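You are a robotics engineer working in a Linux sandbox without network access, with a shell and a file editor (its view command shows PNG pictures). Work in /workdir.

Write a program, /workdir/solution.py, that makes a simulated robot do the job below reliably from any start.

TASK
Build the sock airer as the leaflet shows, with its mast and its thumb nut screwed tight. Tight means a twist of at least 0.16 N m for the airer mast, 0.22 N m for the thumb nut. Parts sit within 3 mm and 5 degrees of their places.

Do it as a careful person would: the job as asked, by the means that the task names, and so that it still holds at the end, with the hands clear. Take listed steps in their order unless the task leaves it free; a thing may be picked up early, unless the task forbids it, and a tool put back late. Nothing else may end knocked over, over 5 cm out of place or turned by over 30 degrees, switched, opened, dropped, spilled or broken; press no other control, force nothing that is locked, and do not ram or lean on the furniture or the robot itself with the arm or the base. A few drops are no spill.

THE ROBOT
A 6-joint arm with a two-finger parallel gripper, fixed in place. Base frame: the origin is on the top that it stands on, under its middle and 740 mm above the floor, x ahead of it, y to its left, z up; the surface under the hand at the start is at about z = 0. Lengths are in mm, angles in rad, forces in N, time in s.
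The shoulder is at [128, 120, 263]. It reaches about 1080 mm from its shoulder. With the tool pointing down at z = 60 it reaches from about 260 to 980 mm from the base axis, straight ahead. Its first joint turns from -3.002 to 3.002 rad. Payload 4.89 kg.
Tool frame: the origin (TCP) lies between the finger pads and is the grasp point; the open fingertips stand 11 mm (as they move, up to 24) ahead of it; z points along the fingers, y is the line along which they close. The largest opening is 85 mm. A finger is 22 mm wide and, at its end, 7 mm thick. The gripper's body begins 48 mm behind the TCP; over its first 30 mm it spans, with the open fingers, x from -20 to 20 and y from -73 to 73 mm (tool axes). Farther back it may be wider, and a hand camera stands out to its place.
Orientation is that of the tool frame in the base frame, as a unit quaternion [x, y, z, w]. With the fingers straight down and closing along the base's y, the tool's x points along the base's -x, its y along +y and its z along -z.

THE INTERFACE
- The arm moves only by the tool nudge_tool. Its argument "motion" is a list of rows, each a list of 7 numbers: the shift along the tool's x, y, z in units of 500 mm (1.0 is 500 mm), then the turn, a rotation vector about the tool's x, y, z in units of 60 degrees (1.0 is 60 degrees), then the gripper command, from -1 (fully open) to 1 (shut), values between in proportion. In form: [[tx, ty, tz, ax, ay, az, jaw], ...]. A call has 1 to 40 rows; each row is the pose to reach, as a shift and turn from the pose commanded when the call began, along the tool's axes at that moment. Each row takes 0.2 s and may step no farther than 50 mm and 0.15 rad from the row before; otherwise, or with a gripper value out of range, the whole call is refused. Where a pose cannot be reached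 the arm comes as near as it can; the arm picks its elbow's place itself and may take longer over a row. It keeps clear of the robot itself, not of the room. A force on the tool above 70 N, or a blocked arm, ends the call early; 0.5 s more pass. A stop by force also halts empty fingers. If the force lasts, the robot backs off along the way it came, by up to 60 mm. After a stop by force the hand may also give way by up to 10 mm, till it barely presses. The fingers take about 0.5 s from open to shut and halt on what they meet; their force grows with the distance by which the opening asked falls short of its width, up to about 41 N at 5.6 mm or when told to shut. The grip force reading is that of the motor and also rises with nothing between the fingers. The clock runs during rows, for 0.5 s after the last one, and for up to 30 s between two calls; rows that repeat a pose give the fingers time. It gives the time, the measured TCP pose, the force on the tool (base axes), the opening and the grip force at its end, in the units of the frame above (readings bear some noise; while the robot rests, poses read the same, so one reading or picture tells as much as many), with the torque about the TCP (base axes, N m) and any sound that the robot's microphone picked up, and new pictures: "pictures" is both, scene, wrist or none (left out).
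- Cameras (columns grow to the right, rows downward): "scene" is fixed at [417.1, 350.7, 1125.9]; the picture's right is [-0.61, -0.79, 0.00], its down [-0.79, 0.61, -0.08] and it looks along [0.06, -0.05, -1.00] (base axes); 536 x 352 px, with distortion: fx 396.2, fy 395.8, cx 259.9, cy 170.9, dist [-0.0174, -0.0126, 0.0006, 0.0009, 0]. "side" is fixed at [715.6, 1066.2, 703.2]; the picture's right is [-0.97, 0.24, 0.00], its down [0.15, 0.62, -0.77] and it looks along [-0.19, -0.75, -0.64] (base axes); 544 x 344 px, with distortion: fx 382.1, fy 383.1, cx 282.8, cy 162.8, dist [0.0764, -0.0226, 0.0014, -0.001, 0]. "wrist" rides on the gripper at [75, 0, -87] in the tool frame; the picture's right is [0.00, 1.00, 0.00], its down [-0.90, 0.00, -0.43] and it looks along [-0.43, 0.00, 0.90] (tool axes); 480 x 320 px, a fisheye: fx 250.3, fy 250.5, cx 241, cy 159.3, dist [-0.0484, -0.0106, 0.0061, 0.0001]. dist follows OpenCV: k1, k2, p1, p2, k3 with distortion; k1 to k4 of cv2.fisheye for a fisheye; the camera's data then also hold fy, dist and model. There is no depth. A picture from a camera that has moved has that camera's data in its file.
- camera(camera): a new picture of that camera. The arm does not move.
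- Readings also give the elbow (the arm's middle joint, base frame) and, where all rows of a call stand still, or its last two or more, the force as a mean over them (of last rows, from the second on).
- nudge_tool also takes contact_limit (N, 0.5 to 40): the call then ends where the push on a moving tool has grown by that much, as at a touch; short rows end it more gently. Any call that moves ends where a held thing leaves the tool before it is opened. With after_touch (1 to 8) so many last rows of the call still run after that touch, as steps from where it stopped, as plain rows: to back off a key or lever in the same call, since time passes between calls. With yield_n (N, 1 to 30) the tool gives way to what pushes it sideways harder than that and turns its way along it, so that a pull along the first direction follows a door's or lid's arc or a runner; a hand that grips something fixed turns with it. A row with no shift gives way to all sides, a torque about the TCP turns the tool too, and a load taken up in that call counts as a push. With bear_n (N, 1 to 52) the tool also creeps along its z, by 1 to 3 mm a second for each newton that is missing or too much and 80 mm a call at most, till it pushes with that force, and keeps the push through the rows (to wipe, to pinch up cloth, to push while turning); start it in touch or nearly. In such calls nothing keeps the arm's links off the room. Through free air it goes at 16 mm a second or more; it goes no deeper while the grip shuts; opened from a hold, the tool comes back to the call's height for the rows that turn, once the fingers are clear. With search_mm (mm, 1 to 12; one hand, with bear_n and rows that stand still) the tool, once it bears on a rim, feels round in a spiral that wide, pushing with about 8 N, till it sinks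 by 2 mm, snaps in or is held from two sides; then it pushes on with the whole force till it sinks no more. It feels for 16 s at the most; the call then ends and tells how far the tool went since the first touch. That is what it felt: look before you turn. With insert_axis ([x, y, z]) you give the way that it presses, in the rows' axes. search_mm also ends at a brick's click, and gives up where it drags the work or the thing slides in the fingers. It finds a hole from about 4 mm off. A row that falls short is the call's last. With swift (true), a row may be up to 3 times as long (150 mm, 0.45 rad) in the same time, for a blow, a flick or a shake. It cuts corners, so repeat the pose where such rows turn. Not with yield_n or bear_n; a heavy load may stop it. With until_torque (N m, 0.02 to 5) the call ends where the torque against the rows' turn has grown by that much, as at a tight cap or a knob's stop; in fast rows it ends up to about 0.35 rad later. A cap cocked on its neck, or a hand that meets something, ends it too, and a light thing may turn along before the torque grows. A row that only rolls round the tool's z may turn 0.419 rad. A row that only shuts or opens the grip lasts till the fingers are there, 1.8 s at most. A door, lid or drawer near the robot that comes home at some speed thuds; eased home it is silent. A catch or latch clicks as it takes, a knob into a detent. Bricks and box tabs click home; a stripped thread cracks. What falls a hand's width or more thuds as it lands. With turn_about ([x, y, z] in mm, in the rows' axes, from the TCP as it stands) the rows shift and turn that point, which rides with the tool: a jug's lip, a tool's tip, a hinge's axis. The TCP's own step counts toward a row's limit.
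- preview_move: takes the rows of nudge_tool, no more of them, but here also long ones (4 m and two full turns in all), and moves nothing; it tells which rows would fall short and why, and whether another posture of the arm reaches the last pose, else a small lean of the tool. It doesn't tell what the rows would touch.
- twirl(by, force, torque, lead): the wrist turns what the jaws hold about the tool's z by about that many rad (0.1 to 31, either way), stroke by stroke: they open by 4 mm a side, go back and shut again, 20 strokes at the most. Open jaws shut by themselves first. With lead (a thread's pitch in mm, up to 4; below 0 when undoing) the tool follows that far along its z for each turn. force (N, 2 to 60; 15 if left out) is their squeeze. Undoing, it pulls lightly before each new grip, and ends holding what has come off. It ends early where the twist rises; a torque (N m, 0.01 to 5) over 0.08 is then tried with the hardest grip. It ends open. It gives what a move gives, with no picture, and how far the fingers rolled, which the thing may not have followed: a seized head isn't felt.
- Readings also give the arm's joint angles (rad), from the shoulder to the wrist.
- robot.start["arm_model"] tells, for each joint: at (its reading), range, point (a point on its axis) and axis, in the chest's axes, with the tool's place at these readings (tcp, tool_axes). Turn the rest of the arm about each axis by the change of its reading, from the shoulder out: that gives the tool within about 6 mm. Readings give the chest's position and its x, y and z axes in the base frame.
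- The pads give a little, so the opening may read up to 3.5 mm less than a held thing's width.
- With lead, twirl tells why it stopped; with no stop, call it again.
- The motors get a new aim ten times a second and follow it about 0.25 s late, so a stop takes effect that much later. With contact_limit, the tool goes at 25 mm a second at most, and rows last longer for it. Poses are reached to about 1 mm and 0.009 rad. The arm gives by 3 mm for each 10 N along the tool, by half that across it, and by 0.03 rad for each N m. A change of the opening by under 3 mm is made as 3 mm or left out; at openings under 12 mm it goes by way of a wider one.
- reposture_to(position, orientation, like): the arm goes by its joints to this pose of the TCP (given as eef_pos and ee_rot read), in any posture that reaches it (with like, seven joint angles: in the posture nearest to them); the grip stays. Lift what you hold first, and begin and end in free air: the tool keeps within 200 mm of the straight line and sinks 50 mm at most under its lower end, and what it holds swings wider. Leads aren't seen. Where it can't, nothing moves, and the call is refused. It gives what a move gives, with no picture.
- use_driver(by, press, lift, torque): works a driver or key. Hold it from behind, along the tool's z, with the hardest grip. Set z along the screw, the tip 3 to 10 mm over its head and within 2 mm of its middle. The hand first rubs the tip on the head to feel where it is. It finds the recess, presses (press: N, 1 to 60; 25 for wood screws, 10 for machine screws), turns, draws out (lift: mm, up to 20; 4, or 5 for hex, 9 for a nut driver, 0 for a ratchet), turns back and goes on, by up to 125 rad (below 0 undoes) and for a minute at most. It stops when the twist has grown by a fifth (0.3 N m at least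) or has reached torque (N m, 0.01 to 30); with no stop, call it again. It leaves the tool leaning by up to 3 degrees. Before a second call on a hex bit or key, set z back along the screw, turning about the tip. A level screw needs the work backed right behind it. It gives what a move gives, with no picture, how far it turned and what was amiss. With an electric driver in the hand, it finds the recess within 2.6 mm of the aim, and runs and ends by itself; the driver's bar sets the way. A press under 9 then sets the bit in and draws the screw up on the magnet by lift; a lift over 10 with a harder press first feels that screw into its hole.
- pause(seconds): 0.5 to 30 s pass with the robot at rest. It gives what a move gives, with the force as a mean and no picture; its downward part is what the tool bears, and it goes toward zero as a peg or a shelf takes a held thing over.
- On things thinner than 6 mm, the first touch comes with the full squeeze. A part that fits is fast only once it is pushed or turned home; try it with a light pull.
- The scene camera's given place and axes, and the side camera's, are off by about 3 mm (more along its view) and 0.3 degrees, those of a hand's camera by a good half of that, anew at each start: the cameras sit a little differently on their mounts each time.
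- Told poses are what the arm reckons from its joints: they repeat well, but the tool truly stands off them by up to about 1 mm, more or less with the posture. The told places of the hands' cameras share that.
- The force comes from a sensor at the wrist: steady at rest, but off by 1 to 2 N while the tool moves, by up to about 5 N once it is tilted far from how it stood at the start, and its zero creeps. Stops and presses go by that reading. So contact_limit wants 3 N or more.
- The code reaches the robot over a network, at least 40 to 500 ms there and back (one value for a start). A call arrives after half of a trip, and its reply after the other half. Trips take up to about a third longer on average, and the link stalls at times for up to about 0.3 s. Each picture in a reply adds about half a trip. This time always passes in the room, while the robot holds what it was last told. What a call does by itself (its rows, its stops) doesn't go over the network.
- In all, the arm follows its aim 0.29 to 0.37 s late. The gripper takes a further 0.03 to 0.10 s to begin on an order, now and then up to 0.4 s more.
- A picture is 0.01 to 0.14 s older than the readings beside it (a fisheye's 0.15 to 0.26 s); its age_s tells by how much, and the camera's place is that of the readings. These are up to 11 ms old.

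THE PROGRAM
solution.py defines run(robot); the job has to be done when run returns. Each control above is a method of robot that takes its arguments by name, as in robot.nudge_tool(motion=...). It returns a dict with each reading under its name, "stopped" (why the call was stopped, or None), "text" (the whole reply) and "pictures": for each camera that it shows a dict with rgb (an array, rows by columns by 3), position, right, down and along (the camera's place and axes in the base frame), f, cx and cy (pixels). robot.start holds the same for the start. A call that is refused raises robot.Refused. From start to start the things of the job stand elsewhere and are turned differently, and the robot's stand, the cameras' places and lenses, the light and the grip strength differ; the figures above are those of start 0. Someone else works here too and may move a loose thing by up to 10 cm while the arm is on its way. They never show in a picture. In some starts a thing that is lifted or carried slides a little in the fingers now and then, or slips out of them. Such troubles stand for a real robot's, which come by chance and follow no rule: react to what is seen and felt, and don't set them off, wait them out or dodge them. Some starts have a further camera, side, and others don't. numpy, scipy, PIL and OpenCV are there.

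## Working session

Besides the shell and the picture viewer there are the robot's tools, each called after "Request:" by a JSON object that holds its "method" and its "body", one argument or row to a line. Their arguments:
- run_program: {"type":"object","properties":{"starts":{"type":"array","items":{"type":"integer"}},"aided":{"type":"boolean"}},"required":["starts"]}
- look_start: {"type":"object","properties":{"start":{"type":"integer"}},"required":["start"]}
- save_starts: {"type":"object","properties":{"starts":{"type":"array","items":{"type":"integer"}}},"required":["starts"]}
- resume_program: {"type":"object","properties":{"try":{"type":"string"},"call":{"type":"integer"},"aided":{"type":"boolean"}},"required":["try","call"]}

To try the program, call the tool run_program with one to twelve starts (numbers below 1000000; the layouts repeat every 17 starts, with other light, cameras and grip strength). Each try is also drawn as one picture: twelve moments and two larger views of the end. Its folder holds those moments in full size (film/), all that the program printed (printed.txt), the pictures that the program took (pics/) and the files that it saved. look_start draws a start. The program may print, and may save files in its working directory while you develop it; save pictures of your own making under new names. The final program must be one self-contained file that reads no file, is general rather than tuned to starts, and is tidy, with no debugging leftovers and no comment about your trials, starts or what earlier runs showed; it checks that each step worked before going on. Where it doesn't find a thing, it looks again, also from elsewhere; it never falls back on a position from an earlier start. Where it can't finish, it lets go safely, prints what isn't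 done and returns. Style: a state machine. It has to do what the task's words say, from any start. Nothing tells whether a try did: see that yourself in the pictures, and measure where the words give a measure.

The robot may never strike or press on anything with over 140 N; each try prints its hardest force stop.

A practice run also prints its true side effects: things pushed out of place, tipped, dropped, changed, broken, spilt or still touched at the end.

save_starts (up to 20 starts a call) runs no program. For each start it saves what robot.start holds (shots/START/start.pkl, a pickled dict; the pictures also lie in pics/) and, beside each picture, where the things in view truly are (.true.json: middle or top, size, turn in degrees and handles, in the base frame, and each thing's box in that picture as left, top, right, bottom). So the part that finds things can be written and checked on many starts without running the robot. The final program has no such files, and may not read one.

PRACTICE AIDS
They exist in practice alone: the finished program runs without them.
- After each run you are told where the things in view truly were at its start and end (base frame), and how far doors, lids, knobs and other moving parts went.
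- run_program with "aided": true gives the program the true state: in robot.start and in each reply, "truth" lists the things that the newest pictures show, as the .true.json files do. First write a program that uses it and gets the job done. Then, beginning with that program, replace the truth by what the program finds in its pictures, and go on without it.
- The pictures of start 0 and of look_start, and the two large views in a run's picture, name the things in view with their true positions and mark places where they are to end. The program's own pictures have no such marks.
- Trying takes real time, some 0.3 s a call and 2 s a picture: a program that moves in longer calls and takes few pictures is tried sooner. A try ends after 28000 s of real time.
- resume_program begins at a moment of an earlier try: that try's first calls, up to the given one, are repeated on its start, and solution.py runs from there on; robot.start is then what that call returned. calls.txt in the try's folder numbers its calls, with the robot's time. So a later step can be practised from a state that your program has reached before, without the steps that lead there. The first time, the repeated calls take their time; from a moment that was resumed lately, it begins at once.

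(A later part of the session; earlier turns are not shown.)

```bash
cd /workdir && cat src/job.py
```

```text
# ---------------------------------------------------------------- the job

@dataclass
class Fitting:
    """How a part goes on: heights of its origin when set down and of the rim that it has to pass, the height
    from which it is let go, the force and width of its search, and how far the hand stands back to see past it."""
    height: float
    rim: float
    drop: float
    force: float
    width: float
    peek: float = 0.0


@dataclass
class Thread:
    """How a part is screwed on: the TCP's height over its origin, and the twist to give it, in N m."""
    hold: float
    opening: float
    torque: float


FITTINGS = {DISH: Fitting(SEAT[DISH], STUD_TOP, 3, 6, 3, 35), MAST: Fitting(42, STUD_TOP, 2, 8, 4),
            CROWN: Fitting(SEAT[CROWN], MAST_TOP, 3, 6, 3), ARM: Fitting(SEAT[ARM], SEAT[ARM] + TANG, 4, 4, 2, 15),
            DISC: Fitting(SEAT[DISC], MAST_TOP, 2, 5, 3), NUT: Fitting(225, MAST_TOP, 2, 6, 3)}
THREADS = {MAST: Thread(148, 40, 0.24), NUT: Thread(28, 48, 0.3)}
FAN = [(500, swing) for swing in (-0.6, -0.3, 0, 0.3, 0.6)] + [(720, 0.15), (720, -0.15)]
AWKWARD, TRIES_PER_GRASP, PATIENCE = 4.0, 3, 14


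State = Enum("State", "SURVEY CALIBRATE CHOOSE SEEK LOOK GRASP SET_ASIDE AIM INSERT RELEASE CHECK SCREW "
                      "RECOVER GIVE_UP DONE")


class Missing(Trouble):
    """A part is not where it was."""

    def __init__(self, part):
        super().__init__(f"the {part.kind.name} is not where it was")
        self.part = part


class Job:
    """The state machine. Each state is the method of its name and gives the next state."""

    def __init__(self, robot):
        self.robot, self.hand = robot, Hand(robot)
        self.room = Room(self.hand.kinematics)
        self.part, self.missing = self.room.foot, None
        self.grip, self.seat, self.aside = None, None, False
        self.surveyed, self.shunned, self.vain_places, self.moved_aside = [], [], [], set()
        self.misses = self.vain_searches = 0

    def run(self):
        state = State.SURVEY
        while state is not State.DONE:
            try:
                state = getattr(self, state.name.lower())()
            except (Trouble, self.robot.Refused) as trouble:
                print(f"{state.name.lower()}, {self.part.kind.name}: {trouble}")
                state = self.after(trouble, state)

    def after(self, trouble, state):
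        """The state that deals with a trouble."""
        self.part.troubles += 1
        if state is State.GIVE_UP:
            return State.DONE
        if isinstance(trouble, Slipped) and state is State.INSERT:
            return State.RELEASE
        if isinstance(trouble, Slipped):
            self.part.pose = self.load_pose().at_height(0)
            self.missing = None if self.part.kind is ARM else self.part
        elif isinstance(trouble, Missing):
            self.missing = trouble.part
        elif isinstance(trouble, OutOfReach) and state in (State.LOOK, State.GRASP) and self.grip:
            self.shunned.append(self.grip)
        elif state in (State.AIM, State.INSERT):
            self.misses += 1
            self.aside = self.aside or self.misses >= TRIES_PER_GRASP
        return State.RECOVER if self.part.troubles < PATIENCE else State.GIVE_UP

    # ------------------------------------------------------------ moving and looking

    def space(self, opening=None):
        if self.hand.holding:
            return self.room.space(self.grip.width, self.part, self.grip.pose.inv())
        return self.room.space(opening or self.hand.opening)

    def go(self, goal, opening=None):
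        """Takes the hand to a pose by a clear way."""
        route = self.space(opening).route(self.hand.pose, goal)
        if route is None:
            raise Trouble("there is no clear way")
        if opening and not self.hand.holding:
            self.hand.opening = opening
        self.hand.move(*route)

    def rise(self):
        self.hand.move(self.space().way_up(self.hand.pose, SKY)[1])

    def over(self, point, height, leans=(0.0,), yaws=YAWS):
        """The easiest pose that points the hand at a place from a height."""
        space, poses = self.space(), [pointing_down(yaw, lean) for lean in leans for yaw in yaws]
        poses = [Pose(point - R[:, 2] * (height - point[2]) / -R[2, 2], R) for R in poses]
        return min(poses, key=lambda pose: space.cost(pose, 3) + 0.1 * pose.gap(self.hand.pose)[1])

    def close_over(self, part):
        self.go(self.over(part.middle, min(part.middle[2] + 135, SKY), (0, 0.5, -0.5)), FULL_OPENING)

    def overview(self, attempt):
        """Views from high up, in a fan round the way to where the scene camera looks. They differ by attempt."""
        camera, origin = told_camera(self.robot.start["pictures"]["scene"]), self.hand.kinematics.origin
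        way = bearing(camera.p - camera.R[:, 2] * camera.p[2] / camera.R[2, 2] - origin) + (0, 0.15, -0.15)[attempt % 3]
        views = [self.hand.scene_view()]
        for reach, swing in FAN:
            R = pointing_down(way + swing + (-1) ** attempt * math.pi / 2)
            pose = Pose(origin + reach * heading(way + swing), R).at_height(SKY)
            if self.space().cost(pose, 3) < 2:
                self.go(pose, NARROW_OPENING)
                views += [self.hand.wrist_view()] + ([self.hand.scene_view()] if abs(swing) > 0.5 else [])
        return views

    def load_pose(self):
        return self.hand.pose @ self.grip.pose.inv()

    def unhidden(self, view, part):
        """A view without the load, and without what stands higher than a part."""
        bodies = [other.pose(other.kind.points) for other in self.room.others(part)
                  if other.pose.p[2] > part.pose.p[2] + 9 and not (self.hand.holding and other is self.part)]
        if self.hand.holding and part is not self.part:
            bodies.append(self.load_pose()(self.part.kind.points))
        return view.without(bodies)

    def sightings(self, views, part, last=None):
        """Where some views suggest that a part lies. The likeliest come first, those at other parts' places last."""
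        def rank(score, seen, view):
            near_last = last is not None and math.hypot(*(seen.middle - last.p)[:2]) < 200
            taken = any(other.covers(seen.middle) for other in others)
            return np.linalg.norm(seen.middle - view.camera.p) / 3000 - score - 0.2 * near_last + 0.5 * taken

        room, others = self.room, self.room.others(part)
        twins = [other.pose(other.kind.points) for other in others if other.kind is part.kind]
        others = [other for other in others if not (other.fitted and (part.fitted or other.pose.p[2] > 100))]
        found = [(score, Part(part.kind, pose), view) for view in views for level in room.tiers(part.kind)
                 for score, pose in spot(view.without(twins), part.kind, level)]
        return [room.rested(seen) for _, seen, _ in sorted(found, key=lambda option: rank(*option))
                if room.can_bear(seen.middle)]

    def lay_out(self):
        """Places the parts and the furniture from the survey's views. Only small parts may stay unfound."""
        racks = find_racks(self.surveyed, self.hand.kinematics.origin)
        if len(racks) < 2:
            raise Trouble("the racks of arms were not found")
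        for part in self.room.parts:
            part.pose = None
        self.room.furnish(racks, self.surveyed)
        for part in self.room.parts:
            part.pose = part.pose or next(iter(self.sightings(self.surveyed, part)), None)
        if self.room.foot.pose is None:
            raise Trouble("the foot was not found")

    def recognise(self, part, view, known=True):
        """Measures a loose part in a close view, where it was or wherever else near there that view shows it.

        Gives how far it was off, sideways.
        """
        clear, before, least = self.unhidden(view, part), part.middle, 0.42 if part.kind is MAST else 0.58
        fit = fit_loose(clear, part.kind, part.pose, self.room.levels)
        if part.kind is not ARM and not (known and fit.good(least + 0.12)):
            guesses = [pose for pose in self.sightings([view], part) if math.dist(pose(part.kind.middle), before) < 140]
            guesses = guesses[:16 if part.kind in TIPPING else 3]
            fit = best_fit([fit] + [fit_loose(clear, part.kind, guess, self.room.levels) for guess in guesses])
        if not fit.good(least):
            raise Missing(part)
        part.pose = fit.pose
        return math.hypot(*(part.middle - before)[:2])

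    def views_round(self, point):
        """Views of a place from up to four sides, each from as near as there is room."""
        def cost(pose):
            x, y, z = (pose @ mount).inv()(point)
            aside = math.hypot(0.5 * math.atan2(x, z), math.atan2(y, z) + 0.15)
            return space.cost(pose, 2) + 10 * aside ** 2 if aside < 0.45 else BLOCKED

        views, space, mount = [], self.space(FULL_OPENING), self.hand.mount
        turns = [pointing_down(yaw, lean) for lean in (0, 0.3, -0.3, 0.6, -0.6) for yaw in YAWS]
        for side in self.hand.kinematics.swivel(point) + YAWS[3::6]:
            for height in (240, 320, 400):
                eye = Pose(point + 120 * heading(side)).at_height(height).p
                pose = min((Pose(eye - R @ mount.p, R) for R in turns), key=cost)
                if cost(pose) < 2.5:
                    with contextlib.suppress(OutOfReach):
                        self.go(pose, FULL_OPENING)
                    views.append(self.hand.wrist_view())
                    break
        return views

    def confirm(self, part, guess):
        """Looks closely at a place where a part may lie."""
        if part is self.room.foot:
            self.room.move_airer(guess.p)
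            self.go(self.over(part.middle, SKY), FULL_OPENING)
            return self.measure_airer(self.hand.wrist_view())
        part.pose = guess
        if part.kind is not ARM:
            self.close_over(part)
            return self.recognise(part, self.hand.wrist_view(), known=False)
        twins = [other.pose(ARM.shape.edges[:, 0]) for other in self.room.others(part) if other.kind is ARM]
        fit = fit_fallen_arm([view.without(twins) for view in self.views_round(part.middle)], guess)
        if not (fit.good(0.58) and self.room.can_bear(fit.pose(BAR_MIDDLE))):
            raise Missing(part)
        part.pose = fit.pose

    def measure_airer(self, view):
        foot = self.room.foot
        fit = fit_shape(self.unhidden(view, foot), FOOT.shape, foot.pose, (15, 15, 0, 0, 0, 0))
        if not fit.good():
            raise Missing(foot)
        self.room.move_airer(fit.pose.p)

    def measure_crown(self, view):
        crown = self.room.crown
        shape = crown_shape(tuple(self.room.open_pockets()))
        fit = fit_shape(self.unhidden(view, crown), shape, crown.pose, (3, 3, 0.5, 0.03, 0.03, 0.15), NEAR,
                        crown.pose.shifted(12 * UP))
        if not fit.good():
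            raise Trouble("the crown is not seen on the mast")
        self.room.move_crown(fit.pose)

    def measure_load(self, view):
        """Measures the part in the fingers. One that has slid far in them is to be laid down and taken anew."""
        guess = view.tool @ self.grip.pose.inv()
        fit = fit_held(view, self.part.kind, guess)
        if not fit.good():
            raise Trouble("it is not seen in the fingers")
        self.grip = replace(self.grip, pose=fit.pose.inv() @ view.tool)
        if fit.pose.gap(guess)[1] > 0.14:
            self.aside = True
            raise Trouble("it has swung in the fingers")

    def see_seated(self, part, play):
        """Measures a part on the airer, from other sides if it does not show from here."""
        for attempt in range(3):
            if attempt:
                yaw = bearing(self.hand.pose.R[:, 0]) + 2
                self.go(self.over(part.middle, part.pose.p[2] + part.kind.height + 70, yaws=(yaw, yaw + 0.5)))
            view = self.hand.wrist_view()
            fit = fit_seated(self.unhidden(view, part), part.kind, part.pose, play)
            if fit.good():
                return fit
        part.fitted = False
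        raise Missing(part)

    # ------------------------------------------------------------ where parts go

    def seats(self, part):
        """The poses that a part may be set down in, each with a cost."""
        axis = self.room.foot.pose.at_height(FITTINGS[part.kind].height).p
        if part.kind is ARM:
            return self.room.pocket_seats()
        if part.kind is CROWN:
            blind = self.hand.kinematics.swivel(axis)
            return [(0, Pose(axis, turn((blind + pocket_angle(i + 0.5)) * UP))) for i in range(POCKETS)]
        return [(0, Pose(axis, turn(yaw * UP))) for yaw in YAWS]

    def plan_grasp(self):
        """Picks the grasp, and decides whether the part has to be laid down elsewhere first."""
        part, room, near = self.part, self.room, self.hand.pose
        self.aside = self.aside or (part.kind in TIPPING and not part.upright)
        cost, grasp = (BLOCKED, None) if self.aside else room.best_grasp(part, self.seats(part), near, self.shunned)
        if cost >= BLOCKED or (cost > AWKWARD and part.kind is not ARM and part not in self.moved_aside):
            other_cost, other = room.best_grasp(part, room.resting_places(part), near, self.shunned, rough=True)
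            if other_cost < cost - 2:
                self.aside, grasp = True, other
        self.grip = grasp

    def height_over_seat(self):
        return self.load_pose().p[2] - self.seat.p[2]

    # ------------------------------------------------------------ the states

    def survey(self):
        """Finds the kit and what stands round it."""
        hand, origin = self.hand, self.hand.kinematics.origin
        hand.move(Pose(origin + 430 * heading(bearing(hand.pose.p - origin)), hand.pose.R).at_height(SKY))
        self.surveyed += self.overview(self.room.foot.troubles)
        self.lay_out()
        return State.CALIBRATE

    def calibrate(self):
        """Finds how the hand's camera sits, from views of the foot from several sides."""
        foot, views = self.room.foot, []
        ahead = self.hand.kinematics.swivel(foot.pose.p)
        for yaw, lean, height in ((1.0, 0, 130), (2.1, -0.3, 200), (3.1, 0.35, 120), (4.2, -0.2, 100), (5.3, 0, 180)):
            pose = self.over(foot.pose.p, height, [lean], [ahead + yaw])
            self.go(pose if self.space().cost(pose, 2) < 2 else self.over(foot.pose.p, height + 30), FULL_OPENING)
            views.append(self.hand.wrist_view())
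        places = [fit_shape(view, FOOT.shape, foot.pose, (15, 15, 0, 0, 0, 0)).pose.p for view in views]
        correction, fit = fit_mount(views, FOOT.shape, Pose(np.median(places, 0)))
        if not fit.good(0.5):
            raise Missing(foot)
        self.hand.mount = self.hand.mount @ correction
        for view in self.surveyed:
            view.camera = view.tool @ self.hand.mount if view.tool else view.camera
        self.lay_out()
        self.room.move_airer(fit.pose.p)
        return State.CHOOSE

    def choose(self):
        """Takes up the next part in the leaflet's order."""
        room = self.room
        loose = [part for part in room.parts if not part.fitted]
        if not loose:
            self.rise()
            return State.DONE
        self.part, self.aside, self.shunned = loose[0], False, []
        if self.part.kind is ARM:
            self.part = min((part for part in loose if part.kind is ARM),
                            key=lambda part: (part.troubles, np.linalg.norm(part.middle - room.foot.pose.p)))
            for later in loose:
                if len(room.open_pockets()) == POCKETS and later.kind is not ARM and later.pose is not None \
                        and later not in self.moved_aside and room.cost_under_arms(later) > AWKWARD:
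                    self.part, self.aside = later, True
        self.missing = self.part if self.part.pose is None else None
        return State.SEEK if self.missing else State.LOOK

    def seek(self):
        """Looks for a missing part from above, then closely at the likeliest places that have not been tried."""
        part, dish, tries = self.missing, self.room.of_kind(DISH)[0], 0
        last, marker = part.pose, dish if part is self.room.foot and dish.fitted else part
        views = self.overview(self.vain_searches)
        for guess in self.sightings(views, marker, last=last):
            place = Part(part.kind, guess).middle
            visits = sum(np.linalg.norm(place - old) < 35 for old in self.vain_places)
            if tries < 4 and visits <= self.vain_searches // 2:
                tries += 1
                self.vain_places.append(place)
                with contextlib.suppress(Trouble):
                    self.confirm(part, guess)
                    self.missing, self.vain_searches, self.vain_places = None, 0, []
                    return self.resume()
        if part is self.room.foot:
            self.room.move_airer(last.p)
        part.pose = last
        self.vain_searches += 1
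        if self.vain_searches > 4:
            return State.GIVE_UP
        raise Trouble(f"the {part.kind.name} is nowhere to be seen")

    def look(self):
        """Measures the part from above, from over its likely grasp if it has one."""
        part = self.part
        if part.kind is ARM and part.troubles:
            self.confirm(part, part.pose)
        self.plan_grasp()
        if self.grip:
            self.go(backed(part.pose @ self.grip.pose, HOVER), self.grip.opening)
        else:
            self.close_over(part)
        if self.recognise(part, self.hand.wrist_view()) > 25:
            raise Trouble("it has moved")
        return State.GRASP

    def grasp(self):
        """Takes the part, after a last look at it between the open fingers."""
        hand, part = self.hand, self.part
        self.plan_grasp()
        if self.grip is None:
            raise Trouble("there is no room to take it")
        tool = part.pose @ self.grip.pose
        self.go(backed(tool, HOVER), self.grip.opening)
        blocked = hand.touch(backed(tool, 4))
        moved = self.recognise(part, hand.wrist_view())
        tool = part.pose @ self.grip.pose
        if moved > 4 or hand.pose.gap(tool)[1] > 0.2:
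            raise Trouble("it has moved")
        if not blocked and hand.touch(tool):
            hand.move(backed(hand.pose, 1))
        if hand.pose.gap(tool)[0] > 3.5 or not hand.shut_on(*self.grip.widths):
            self.shunned.append(self.grip)
            raise Trouble("the fingers did not get round it")
        on_airer = math.hypot(*(part.pose.p - self.room.foot.pose.p)[:2]) < 30
        lifted = hand.pose.shifted(max(LIFT, on_airer * (FITTINGS[part.kind].rim + 10 - part.pose.p[2])) * UP)
        hand.move(lifted, backed(lifted, HOVER - LIFT))
        self.misses = 0
        return State.SET_ASIDE if self.aside else State.AIM

    def set_aside(self):
        """Lays the part down where it is easy to take."""
        hand, part = self.hand, self.part
        self.seat = self.room.best_seat(part, self.grip, self.room.resting_places(part))[1]
        if self.seat is None:
            raise Trouble("there is no room to lay it down")
        tool = self.seat @ self.grip.pose
        self.go(tool.shifted(HOVER * UP))
        for _ in range(2):
            hand.touch(tool.shifted(-2 * UP), 4)
            if self.height_over_seat() < 2:
                break
        if self.height_over_seat() > 30:
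            raise Trouble("something is in the way")
        hand.open_to(self.grip.opening)
        part.pose = self.seat
        part.troubles += 1
        self.moved_aside.add(part)
        hand.move(backed(hand.pose, HOVER))
        return State.CHOOSE if part.troubles < PATIENCE else State.GIVE_UP

    def aim(self):
        """Brings the part over the airer, and measures both in one picture."""
        part, fitting = self.part, FITTINGS[self.part.kind]
        seat = self.room.best_seat(part, self.grip, self.seats(part))[1]
        if seat is None:
            raise Trouble("its seat cannot be reached")
        hover = seat.at_height(fitting.rim + 25) @ self.grip.pose
        upright = Pose(hover.p, turn(shortest_turn(hover.R[:, 2], -UP)) @ hover.R)
        self.go(hover.toward(upright, 0.6) @ Pose(-fitting.peek * EX))
        view = self.hand.wrist_view()
        self.measure_load(view)
        self.measure_airer(view)
        if part.kind is ARM:
            self.measure_crown(view)
        self.seat = self.room.best_seat(part, self.grip, [(cost + option.gap(seat)[1], option)
                                                          for cost, option in self.seats(part)])[1]
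        return State.INSERT

    def insert(self):
        """Lowers the part onto its seat, feeling for the way where it lands on a rim."""
        hand, fitting = self.hand, FITTINGS[self.part.kind]
        home, lead, up = self.seat @ self.grip.pose, self.grip.pose.inv().p, self.seat.R[:, 2]
        over_rim = home.shifted((fitting.rim - fitting.height + 2) * up)
        self.go(over_rim.shifted(15 * UP))
        if hand.touch(over_rim, 6) and hand.pose.gap(over_rim)[0] > 1.5:
            raise Trouble("it meets the rim too early")
        for _ in range(3 if self.part.kind is ARM else 1):
            hand.settle(over_rim, lead, 0.25 if self.part.kind is ARM else 0.5)
            landed = hand.touch(home.shifted(-7 * up), 4)
            if self.height_over_seat() < fitting.rim - fitting.height - 3:
                break
            if self.part.kind is ARM:
                hand.move(hand.pose.shifted(2 * up))
        if not landed:
            raise Trouble("it met no seat")
        for _ in range(3):
            before = self.height_over_seat()
            if before < fitting.drop or hand.search(-up, fitting.force, fitting.width) and self.height_over_seat() < 6:
                return State.RELEASE
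            if self.height_over_seat() > before - 1.5:
                break
        if self.height_over_seat() > fitting.drop + 0.5:
            raise Trouble(f"it stays {self.height_over_seat():.0f} mm over its seat")
        return State.RELEASE

    def release(self):
        hand, part = self.hand, self.part
        hand.open_to(self.grip.opening)
        self.room.build_in(part, self.seat)
        hand.move(backed(hand.pose, 50))
        return State.CHECK

    def check(self):
        """Sees that the part sits where it was put."""
        part = self.part
        fit = self.see_seated(part, 3.0)
        offset = Part(part.kind, fit.pose).middle - part.middle
        if part.kind is CROWN:
            self.room.move_crown(fit.pose)
        if offset[2] > (6 if part.kind is ARM else 4.5) or np.linalg.norm(offset) > 14:
            part.pose, part.fitted = fit.pose, False
            raise Trouble("it has not stayed in its seat")
        return State.SCREW if part.kind in THREADS else State.CHOOSE

    def screw(self):
        """Turns the mast or the nut from above till it is tight."""
        hand, part, thread = self.hand, self.part, THREADS[self.part.kind]
        self.go(self.over(self.room.foot.pose.p, MAST_TOP + 60), thread.opening)
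        self.measure_airer(hand.wrist_view())
        tool = Pose(self.room.foot.pose.p, hand.pose.R).at_height(part.pose.p[2] + thread.hold)
        hand.move(tool.at_height(hand.pose.p[2]))
        if hand.touch(tool) and hand.pose.gap(tool)[0] > 4:
            raise Trouble("the fingers did not get round it")
        hand.settle(tool.at_height(hand.pose.p[2]), np.zeros(3), 0.4)
        for _ in range(5):
            rolled, tight = hand.twirl(31, thread.torque)
            part.pose = part.pose.at_height(max(part.pose.p[2] - PITCH * rolled / (2 * math.pi), SEAT[part.kind]))
            if tight:
                break
        hand.open_to(thread.opening)
        hand.move(hand.pose.at_height(MAST_TOP + 60))
        if not tight:
            raise Trouble("it does not become tight")
        self.measure_airer(hand.wrist_view())
        counted, seen = part.pose.p[2], self.see_seated(part, 0.3).pose.p[2]
        standing = (counted + seen) / 2 - SEAT[part.kind]
        if standing > 2.5:
            raise Trouble(f"it is tight {standing:.0f} mm over its seat")
        part.pose = part.pose.at_height(SEAT[part.kind])
        return State.CHOOSE

    def recover(self):
        """Gets the hand clear after a trouble."""
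        hand = self.hand
        if not hand.holding:
            hand.open_to(max(hand.opening, self.grip.opening if self.grip else FULL_OPENING))
        self.hand.move(self.space().way_up(hand.pose, min(hand.pose.p[2] + HOVER, SKY))[1])
        return State.SEEK if self.missing else self.resume()

    def resume(self):
        """The state that carries the work on."""
        if self.part is self.room.foot:
            return State.CALIBRATE if self.room.fixtures and self.part.pose else State.SURVEY
        if self.hand.holding:
            return State.SET_ASIDE if self.aside else State.AIM
        if self.part.fitted:
            return State.SCREW if self.part.kind in THREADS else State.CHOOSE
        return State.LOOK if self.grip else State.CHOOSE

    def give_up(self):
        print("not done:", ", ".join(part.kind.name for part in self.room.parts if not part.fitted))
        if self.hand.holding:
            self.set_aside()
        self.rise()
        return State.DONE


def run(robot):
    Job(robot).run()
```

```bash
cd /workdir && cat src/plan.py
```

```text
# ---------------------------------------------------------------- the room, and ways through it

SKY, HOVER, LIFT = 320.0, 80.0, 22.0
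LINK_RADIUS, HOUSING, BLOCKED = 62.0, 28.0, 50.0
SLANTS = [UP] + [UP + slope * heading(yaw) for slope in (0.25, 0.6, 1.3) for yaw in YAWS[::3]]

TABLE = Solid((-2000, -2000, -50), (2000, 2000, 0), comfort=2)
STAND = [Solid((-120, -210, 0), (150, 120, 108), 8), drum(25, 0, 900, -85, -170)]
RACK = [Solid((-19, -72, -25), (101, 72, -14.5), comfort=4), Solid((-14, -67, -25), (13, 67, 17.5), comfort=3),
        Solid((80, -67, -25), (90, 67, 17.5), comfort=3)]
BOARD = [Solid((-105, -35, 0), (105, 35, BOARD_TOP), comfort=2), drum(5, 0, 30, -70), drum(5, 0, 30, 70)]
BACKDROP = [Solid((-2000, 335, 0), (2000, 400, 2000), comfort=20), Solid((385, 175, 0), (2000, 400, 195), comfort=20),
            Solid((-2000, 165, 0), (-385, 400, 195), comfort=20)]


def leaflet_solid(half_width):
    return Solid((-half_width, 0, -100), (half_width, 282, 0), comfort=20, pose=LEAFLET_FACE)


def columns(solids):
    return [np.array(column) for column in zip(*[(s.pose.p, s.pose.R, s.low, s.high, s.radius) for s in solids])]


def distances(solid_columns, points):
    """How far each point is from each solid; negative inside."""
    p, R, low, high, radius = solid_columns
    local = (points - p[:, None]) @ R
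    x, y, z = np.moveaxis(np.maximum(low[:, None] - local, local - high[:, None]), -1, 0)
    flat = np.hypot(np.maximum(x, 0), np.maximum(y, 0)) + np.minimum(np.maximum(x, y), 0) - radius[:, None]
    return np.hypot(np.maximum(flat, 0), np.maximum(z, 0)) + np.minimum(np.maximum(flat, z), 0)


@dataclass(eq=False)
class Part:
    """One part of the kit: where it was last seen, and whether it is built in."""
    kind: Kind
    pose: Pose = None
    fitted: bool = False
    pocket: int = None
    troubles: int = 0

    @property
    def middle(self):
        return self.pose(self.kind.middle)

    @property
    def upright(self):
        return self.pose.R[2, 2] > 0.7

    @property
    def solids(self):
        return [solid.placed(self.pose) for solid in self.kind.solids]

    def covers(self, point):
        """Whether a point lies over or under this part."""
        return distances(columns(self.solids), np.array([(point[0], point[1], self.middle[2])])).min() < 12


@dataclass
class Grasp:
    """The tool's pose in a part's frame, the width held, the opening to come in with, and how little it is liked.

    A rough grasp only serves to lay the part down elsewhere.
    """
    pose: Pose
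    width: float
    opening: float
    cost: float
    rough: bool = False

    @property
    def widths(self):
        """Between which openings the fingers hold the part."""
        return (5, self.opening - 4) if self.rough else (self.width - 4, self.width + 2)


class Space:
    """The solids that the robot has to keep clear of, with its fingers at an opening and a load in them."""

    def __init__(self, kinematics, solids, opening, load=np.zeros((0, 3))):
        self.kinematics, self.solids = kinematics, columns(solids)
        self.comfort = np.array([solid.comfort for solid in solids])
        self.balls = np.vstack([hand_balls(round(opening)), np.column_stack([load, np.zeros(len(load))])])

    def cost(self, tool, caution=1.0):
        """Zero for an easy pose well clear of things, BLOCKED or more at a touch, infinite out of reach."""
        q = self.kinematics.solve(tool)
        if q is None or q[0] < -1.86 or q[2] > 2.74:
            return math.inf
        strain = ramp(-q[2], -0.5, -0.25) + ramp(q[2], 2.55, 2.74) + ramp(abs(q[5]), 2.7, 3.0)
        joints = np.array([*self.kinematics.chain(q)[1][1:], tool.p])
        housings = [joint + HOUSING * unit(joint - after) for joint, after in zip(joints[1:], joints[2:])]
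        links = np.vstack([*np.linspace(joints[:3], joints[1:4], 5)[1:], housings])
        near = distances(self.solids, tool([(0, 0, -80)]))[:, 0] < 270
        gaps = distances(self.solids, links).min(1) - LINK_RADIUS
        hand = distances([column[near] for column in self.solids], tool(self.balls[:, :3])) - self.balls[:, 3]
        gaps[near] = np.minimum(gaps[near], hand.min(1))
        return float(strain + np.clip(caution * self.comfort / np.maximum(gaps, 1e-3) - 1, 0, BLOCKED).sum())

    def line_cost(self, start, end, caution=1.0):
        """The worst cost on a straight line, its start left out."""
        count = math.ceil(start.gap(end)[0] / 30 + 1e-6)
        return max(self.cost(start.toward(end, (i + 1) / count), caution) for i in range(count))

    def way_up(self, pose, height):
        """The clearest straight way from a pose up to a height: its cost and its end."""
        if pose.p[2] >= height:
            return 0.0, pose
        best = math.inf, pose
        for rank, way in enumerate(SLANTS):
            if best[0] <= 0.1 * rank:
                break
            end = pose.shifted(way * (height - pose.p[2]))
            best = min(best, (0.1 * rank + self.line_cost(pose, end, 2), end), key=lambda option: option[0])
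        return best

    def swing(self, start, end):
        """Poses from one to another as the joints would take them, on an even slope."""
        first, last = self.kinematics.solve(start), self.kinematics.solve(end)
        if first is None or last is None:
            return [start.toward(end, t) for t in np.linspace(0, 1, 9)[1:]]
        count = math.ceil(max(start.gap(end)[0] / 45, np.abs(last - first).max() / 0.3, 1))
        return [self.kinematics.chain(first + t * (last - first))[0].at_height(start.toward(end, t).p[2])
                for t in np.arange(1, count) / count] + [end]

    def route(self, start, goal):
        """The clearest of the ways that rise, swing across and come down; None if all are blocked."""
        best = math.inf, None
        for rank, height in enumerate((0, 170, 250, SKY)):
            if best[0] <= 0.2 * rank:
                break
            (up, first), (down, last) = self.way_up(start, height), self.way_up(goal, height)
            across = self.swing(first, last)
            over = max(self.cost(pose, 3) for pose in across)
            if max(down, over) < BLOCKED:
                best = min(best, (0.2 * rank + up + over + down, [first, *across, goal]), key=lambda option: option[0])
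        return best[1]


def backed(tool, distance):
    return tool.shifted(-distance * tool.R[:, 2])


def leant_grasp(yaw, lean, width, tip, top):
    """A grasp across an upright axis, with the fingers' lowest corner at the height tip."""
    R = pointing_down(yaw, lean)
    end = tip + FINGER_HALF_WIDTH * abs(math.sin(lean))
    rise = min(top - end, 20) / 2
    return Pose((end + rise) * UP - (finger_reach(width) - rise / math.cos(lean)) * R[:, 2], R)


def mast_grasps():
    """Grasps across the tube of the lying mast, leant toward its top so that it can be stood up."""
    for along, lean, roll, depth, flip, gap in itertools.product(
            (75, 62, 90, 105), (20, 10, 30, 40, 0, -10, -20), (0, -15, 15, -30, 30), (11, 14, 17), (0, 1), (18, 10)):
        R = turn(math.radians(roll) * UP) @ axes(-EX - math.tan(math.radians(lean)) * UP, (2 * flip - 1) * UP)
        cost = abs(along - 75) / 30 + abs(lean - 20) / 25 + abs(roll) / 15 + (depth - 11) / 15 + 2 * flip
        yield Grasp(Pose(along * UP - depth * R[:, 2], R), MAST.width, MAST.width + gap, cost + 0.8 * (gap < 18))


def tang_grasps(leans):
    """Slanting pinches of an arm's tang, which can roll it from its back to its side, or from there onto its clips."""
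    for side, lean, flip in itertools.product((-1, 1), np.radians(leans), (-1, 1)):
        z = -side * math.cos(lean) * EY - math.sin(lean) * UP
        across = math.cos(lean) * UP - side * math.sin(lean) * EY
        corner = np.array((0, -3 * side, TANG - 1 - 7 * math.tan(lean % (math.pi / 2))))
        end = corner - math.copysign(FINGER_HALF_WIDTH, lean) * across
        yield Grasp(Pose(end - finger_reach(12) * z, axes(z, -flip * across)), 12, 26, 5 + (flip < 0), True)


def arm_holds():
    """Where a fallen arm can be pinched: how far along, from which side, how near to the bar's axis, and a cost."""
    for along, roll, tip in itertools.product((20.5, 55, 85, 102), np.arange(-180, 180, 22.5), (-5, -2.5)):
        yield along, roll, tip, tip / 3
    for along, roll, tip in itertools.product((0, 40, 70, 100), (157.5, 180, -157.5), (11, 21)):
        if along or tip < 20:
            yield along, roll, tip, tip / 10


def arm_grasps():
    """Grasps across the bar from above; for a fallen arm, also from all round its bar, its clips and its tang."""
    for lean, tip in itertools.product((0, 8, -8, 16, -16, 24), (10, 19.5)):
        pose = leant_grasp(math.pi, math.radians(lean), ARM.width, tip, ARM.height).shifted(25 * EX)
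        yield Grasp(pose, ARM.width, 26, abs(lean) / 3 + 1.5 * (tip > 10))
    for (along, roll, tip, cost), lean, side, opening in itertools.product(
            arm_holds(), range(-60, 31, 15), (-1, 1), (26, 20)):
        misses_clips = not 45 < abs(roll) < 157 or along < 30 or (abs(lean) >= 30 and along < 100)
        if misses_clips:
            pose = leant_grasp(bearing(side * EX), math.radians(lean), ARM.width, tip, tip + 11)
            rolled = Pose((along - side * lean / 7, 0, BAR_MIDDLE[2]), turn(math.radians(roll) * EX))
            cost += 3 + abs(lean) / 15 + 3 * (roll % 90 > 0) + (opening < 26)
            yield Grasp(rolled @ pose, 13.5, opening, cost, True)
    yield from tang_grasps((45, 40, 20, 0, -20, -45))


def round_grasps(kind):
    """Grasps across a round part from all sides, flatter ones for the disc, and from all round for those that tip."""
    leans = (0, 8, -8, 15, -15) if kind is DISC else (0, 10, -10, 20, -20, 30, -30, 40, -40)
    for (rank, tip), lean, yaw, gap in itertools.product(enumerate(kind.tips), leans, YAWS, (20, 10)):
        pose = leant_grasp(yaw, math.radians(lean), kind.width, tip, kind.height)
        yield Grasp(pose, kind.width, kind.width + gap, abs(lean) / 15 + 0.4 * rank + 0.6 * (gap < 20))
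    for lean, yaw in itertools.product((30, -30, 45, -45) if kind is DISC else (), YAWS):
        pose = leant_grasp(yaw, math.radians(lean), kind.width, kind.tips[0], kind.height)
        yield Grasp(pose.shifted(-math.copysign(7, lean) * heading(yaw)), kind.width, 70, abs(lean) / 10, True)
    for lean, side, yaw in itertools.product((45, 90, 135, 180) if kind in TIPPING else (), (-1, 1), YAWS):
        R = pointing_down(yaw, side * math.radians(lean))
        past = 3 if lean % 90 else 8
        yield Grasp(Pose(kind.height / 2 * UP - (finger_reach(kind.width) - past) * R[:, 2], R),
                    kind.width, kind.width + 16, 3)


@lru_cache
def grasps(kind):
    """The ways to take a part, the best liked first."""
    found = mast_grasps() if kind is MAST else arm_grasps() if kind is ARM else round_grasps(kind)
    return sorted(found, key=lambda grasp: grasp.cost)


class Room:
    """What is known of the table: the kit's parts, and the things that stand round them."""

    def __init__(self, kinematics):
        self.kinematics = kinematics
        self.parts = [Part(kind) for kind in (FOOT, DISH, MAST, CROWN, *[ARM] * POCKETS, DISC, NUT)]
        self.foot, self.crown = self.of_kind(FOOT)[0], self.of_kind(CROWN)[0]
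        self.foot.fitted = True
        self.frame, self.backdrop, self.fixtures, self.plates = None, [], [], []

    def furnish(self, racks, views):
        """Lays out the table from its two racks of arms, and from some views of it."""
        berths = [rack @ Pose(y * EY) for rack in racks for y in RACK_ROW]
        for arm, berth in zip(self.of_kind(ARM), berths):
            arm.pose = berth
        middle = np.mean([rack(BAR_MIDDLE) for rack in racks], 0)
        self.frame = Pose(middle, axes(UP, -sum(rack.R[:, 1] for rack in racks))).at_height(0)
        self.backdrop = [solid.placed(self.frame) for solid in BACKDROP]
        self.fixtures = [solid.placed(rack) for rack in racks for solid in RACK]
        self.plates = [RACK[0].placed(rack) for rack in racks]
        boards = [(score, pose, view) for view in views for score, pose in spot_board(view, self.frame.R)
                  if self.frame.inv()(pose.p)[1] < -90]
        if boards:
            _, pose, view = max(boards, key=lambda spot: spot[0])
            pose = fit_shape(view, BOARD_FACE, pose, (20, 20, 0, 0, 0, 0.02)).pose
            self.fixtures += [solid.placed(pose) for solid in BOARD]
            self.plates.append(BOARD[0].placed(pose))
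        leaflets = [(score, pose, view) for view in views for score, pose in spot_leaflet(view, self.frame.R)
                    if score > 0.75 and np.linalg.norm(self.frame.inv()(pose.p) - 100 * EY) < 150]
        if leaflets:
            _, pose, view = max(leaflets, key=lambda spot: spot[0])
            pose = fit_shape(view, LEAFLET, pose, (20, 10, 0, 0, 0, 0.08), NEAR).pose
            self.backdrop.append(leaflet_solid(215).placed(pose))
        else:
            self.backdrop.append(leaflet_solid(280).placed(self.frame @ Pose(80 * EY)))

    def from_plates(self, place):
        """How far a place lies beside the nearest flat plate, the board or a rack's base; negative over one."""
        plates = [replace(solid, low=(*solid.low[:2], -99), high=(*solid.high[:2], 99)) for solid in self.plates]
        return distances(columns(plates), place[None]).min()

    def tiers(self, kind):
        """The heights to look for a part at: on the table, and on the wheel once that has its arms."""
        return [0.0] + [SEAT[DISC]] * (kind in (DISC, NUT) and not self.open_pockets())

    def rested(self, part):
        """The pose of a part that was spotted, raised if it lies on a plate."""
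        on_plate = part.kind is not ARM and part.middle[2] < 100 and self.from_plates(part.middle) < 0
        return part.pose.shifted(BOARD_TOP * UP * on_plate)

    def levels(self, place, radius):
        """The heights that a round part can stand flat at, in a place."""
        gap = self.from_plates(place * (1, 1, 0))
        return [0.0] * int(gap > radius - 12) + [BOARD_TOP] * int(gap < 10 or len(self.plates) < 3)

    def can_bear(self, point):
        """Whether a part can lie at a point: on the wheel, or on the table and not in what stands there for good."""
        if point[2] > 150:
            return math.hypot(*(point - self.foot.pose.p)[:2]) < 150
        x, y, _ = self.frame.inv()(point)
        return abs(x) < 680 and y > -540 and distances(columns(STAND + self.backdrop), point[None]).min() > 0

    def of_kind(self, kind):
        return [part for part in self.parts if part.kind is kind]

    def others(self, part):
        return [other for other in self.parts if other is not part and other.pose is not None]

    def build_in(self, part, pose):
        part.pose, part.fitted = pose, True
        if part.kind is ARM:
            part.pocket = min(range(POCKETS), key=lambda index: self.pocket(index).gap(pose)[0])

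    def move_airer(self, place):
        shift = (place - self.foot.pose.p) * (1, 1, 0)
        for part in self.parts:
            if part.fitted:
                part.pose = part.pose.shifted(shift)

    def move_crown(self, pose):
        self.crown.pose = pose
        for arm in self.of_kind(ARM):
            if arm.fitted:
                arm.pose = self.pocket(arm.pocket)

    def pocket(self, index):
        """An arm's pose in one of the crown's pockets."""
        return self.crown.pose @ Pose(R=turn(pocket_angle(index) * UP)) @ Pose((POCKET_RADIUS, 0, CROWN.height - TANG))

    def open_pockets(self):
        return sorted(set(range(POCKETS)) - {arm.pocket for arm in self.of_kind(ARM) if arm.fitted})

    def pocket_seats(self):
        """The open pockets with their costs: first one that balances the crown, then one near the wrist's stop."""
        free, blind = self.open_pockets(), self.kinematics.swivel(self.crown.pose.p) + math.pi
        return [(2 * ((index + POCKETS // 2) % POCKETS in free)
                 + abs(wrap(bearing(self.pocket(index).R[:, 0]) - blind)) / 2, self.pocket(index)) for index in free]

    def clear_places(self, part):
        """The three clearest stretches of the table that are within easy reach, each with a cost."""
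        x, y = np.meshgrid(np.arange(-400, 401, 20), np.arange(-340, -59, 20))
        places = self.frame(np.column_stack([x.ravel(), y.ravel(), np.full(x.size, 10)]))
        solids = STAND + self.backdrop + self.fixtures + [drum(150, 0, 300).placed(self.foot.pose)]
        clear = distances(columns(solids + [s for other in self.others(part) for s in other.solids]), places).min(0)
        x, y, _ = (places - self.kinematics.origin).T
        cost = np.maximum(abs(np.hypot(x, y) - 560) - 150, 0) / 40 + 5 * np.maximum(-1.15 - np.arctan2(y, x), 0)
        cost += np.maximum(150 - clear, 0) / 40 + np.maximum(80 - clear, 0)
        for _ in range(3):
            best = np.argmin(cost)
            yield cost[best], places[best] * (1, 1, 0)
            cost[np.linalg.norm(places - places[best], axis=1) < 100] = math.inf

    def rests(self, part, place):
        """Poses for a part at a place on the table.

        Those that it cannot be fitted from cost more, and more again where it is hard to turn further from them.
        """
        def approach(tool):
            return max(space.cost(backed(tool, distance), 2) for distance in (10, HOVER + 20))

        ways = [heading(bearing(place - self.kinematics.origin) + yaw) for yaw in YAWS[::6]]
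        frames, space = [Pose(place, turn(yaw * UP)) for yaw in YAWS], self.space(26, part)
        if part.kind is MAST:
            return [(0, lying_mast(place - 80 * way, way)) for way in ways[1::2]]
        if part.kind is ARM:
            lying = [(cost, frame @ posture, lean) for frame in frames[::2]
                     for cost, posture, lean in ((10, ON_SIDES[0], 40), (10, ON_SIDES[1], 40), (20, ON_BACK, -45))]
            return [(0, frame @ ON_CLIPS) for frame in frames] + [
                (cost + min(approach(pose @ pinch.pose) for pinch in tang_grasps([lean])), pose)
                for cost, pose, lean in lying]
        if part.kind in TIPPING and not part.upright:
            rims = [(8 + approach(backed(Pose(place, pointing_down(bearing(-way), -math.pi / 4)), 50)),
                     Pose(place, axes(UP, way)) @ on_its_rim(part.kind)) for way in ways]
            return [(0, frame) for frame in frames] + [(16, frame @ upside_down(part.kind)) for frame in frames] + [
                (cost, rim @ Pose(R=turn(roll * UP))) for cost, rim in rims for roll in YAWS]
        return [(0, frame) for frame in frames]

    def resting_places(self, part):
        """Poses to lay a part down in, each with a cost."""
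        places = list(self.clear_places(part))
        return [(cost + remote - places[0][0], pose)
                for remote, place in places for cost, pose in self.rests(part, place)]

    def cost_under_arms(self, part):
        """What it would cost to take a part once all arms are in."""
        wheel = [solid.placed(self.pocket(index)) for index in range(POCKETS) for solid in ARM.solids]
        room = copy.copy(self)
        room.fixtures = self.fixtures + wheel
        return room.best_grasp(part, self.resting_places(part), Pose(R=pointing_down(0)))[0]

    def space(self, opening, spare=None, load=None):
        """The space for the hand, but for the spare part; load is that part's pose in the hand, if it is held."""
        solids = [TABLE, *STAND, *self.backdrop, *self.fixtures]
        solids += [solid for part in self.others(spare) for solid in part.solids]
        return Space(self.kinematics, solids, opening, *([load(spare.kind.points)] if load else []))

    def best_seat(self, part, grasp, seats, limit=math.inf):
        """The cost and the pose of the seat, out of several, that a grasp reaches best; None if all cost too much."""
        space, best = self.space(grasp.opening, part), (limit, None)
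        for cost, seat in sorted(seats, key=lambda option: option[0]):
            if cost >= best[0]:
                break
            tool = seat @ grasp.pose
            cost += abs(tool.R[2, 1])
            for pose, caution in ((tool, 0.2), (backed(tool, 40), 1), (tool.shifted(HOVER * UP), 2)):
                cost += space.cost(pose, caution) if cost < best[0] else 0
            best = min(best, (cost, seat), key=lambda option: option[0])
        return best

    def best_grasp(self, part, seats, near, shunned=(), rough=False):
        """The grasp that takes a part most easily and can bring it to one of its seats, with its cost.

        Of equal grasps it takes the one nearest to the axes `near`, and it avoids those like the shunned ones.
        """
        shut, spaces, best = self.space(part.kind.width, part), {}, (BLOCKED, None)
        for grasp in grasps(part.kind):
            if grasp.cost >= best[0]:
                break
            tool = part.pose @ grasp.pose
            if tool.R[2, 2] > -0.4 or grasp.rough > rough:
                continue
            if grasp.opening not in spaces:
                spaces[grasp.opening] = self.space(grasp.opening, part)
            space = spaces[grasp.opening]
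            costs = [lambda: 0.1 * tool.gap(near)[1] + 3 * sum(grasp.pose.gap(old.pose)[1] < 0.3 for old in shunned),
                     lambda: 3 * max(-tool.R[2, 0] - 0.4, 0) + space.cost(tool) + shut.cost(tool),
                     lambda: shut.cost(tool.shifted(LIFT * UP)) + space.line_cost(tool, backed(tool, HOVER)),
                     lambda: space.way_up(backed(tool, HOVER), 280)[0],
                     lambda: self.best_seat(part, grasp, seats, best[0] - total + 1e-6)[0]]
            total = grasp.cost
            for cost in costs:
                total += cost() if total < best[0] else 0
            best = min(best, (total, grasp), key=lambda option: option[0])
        return best
```

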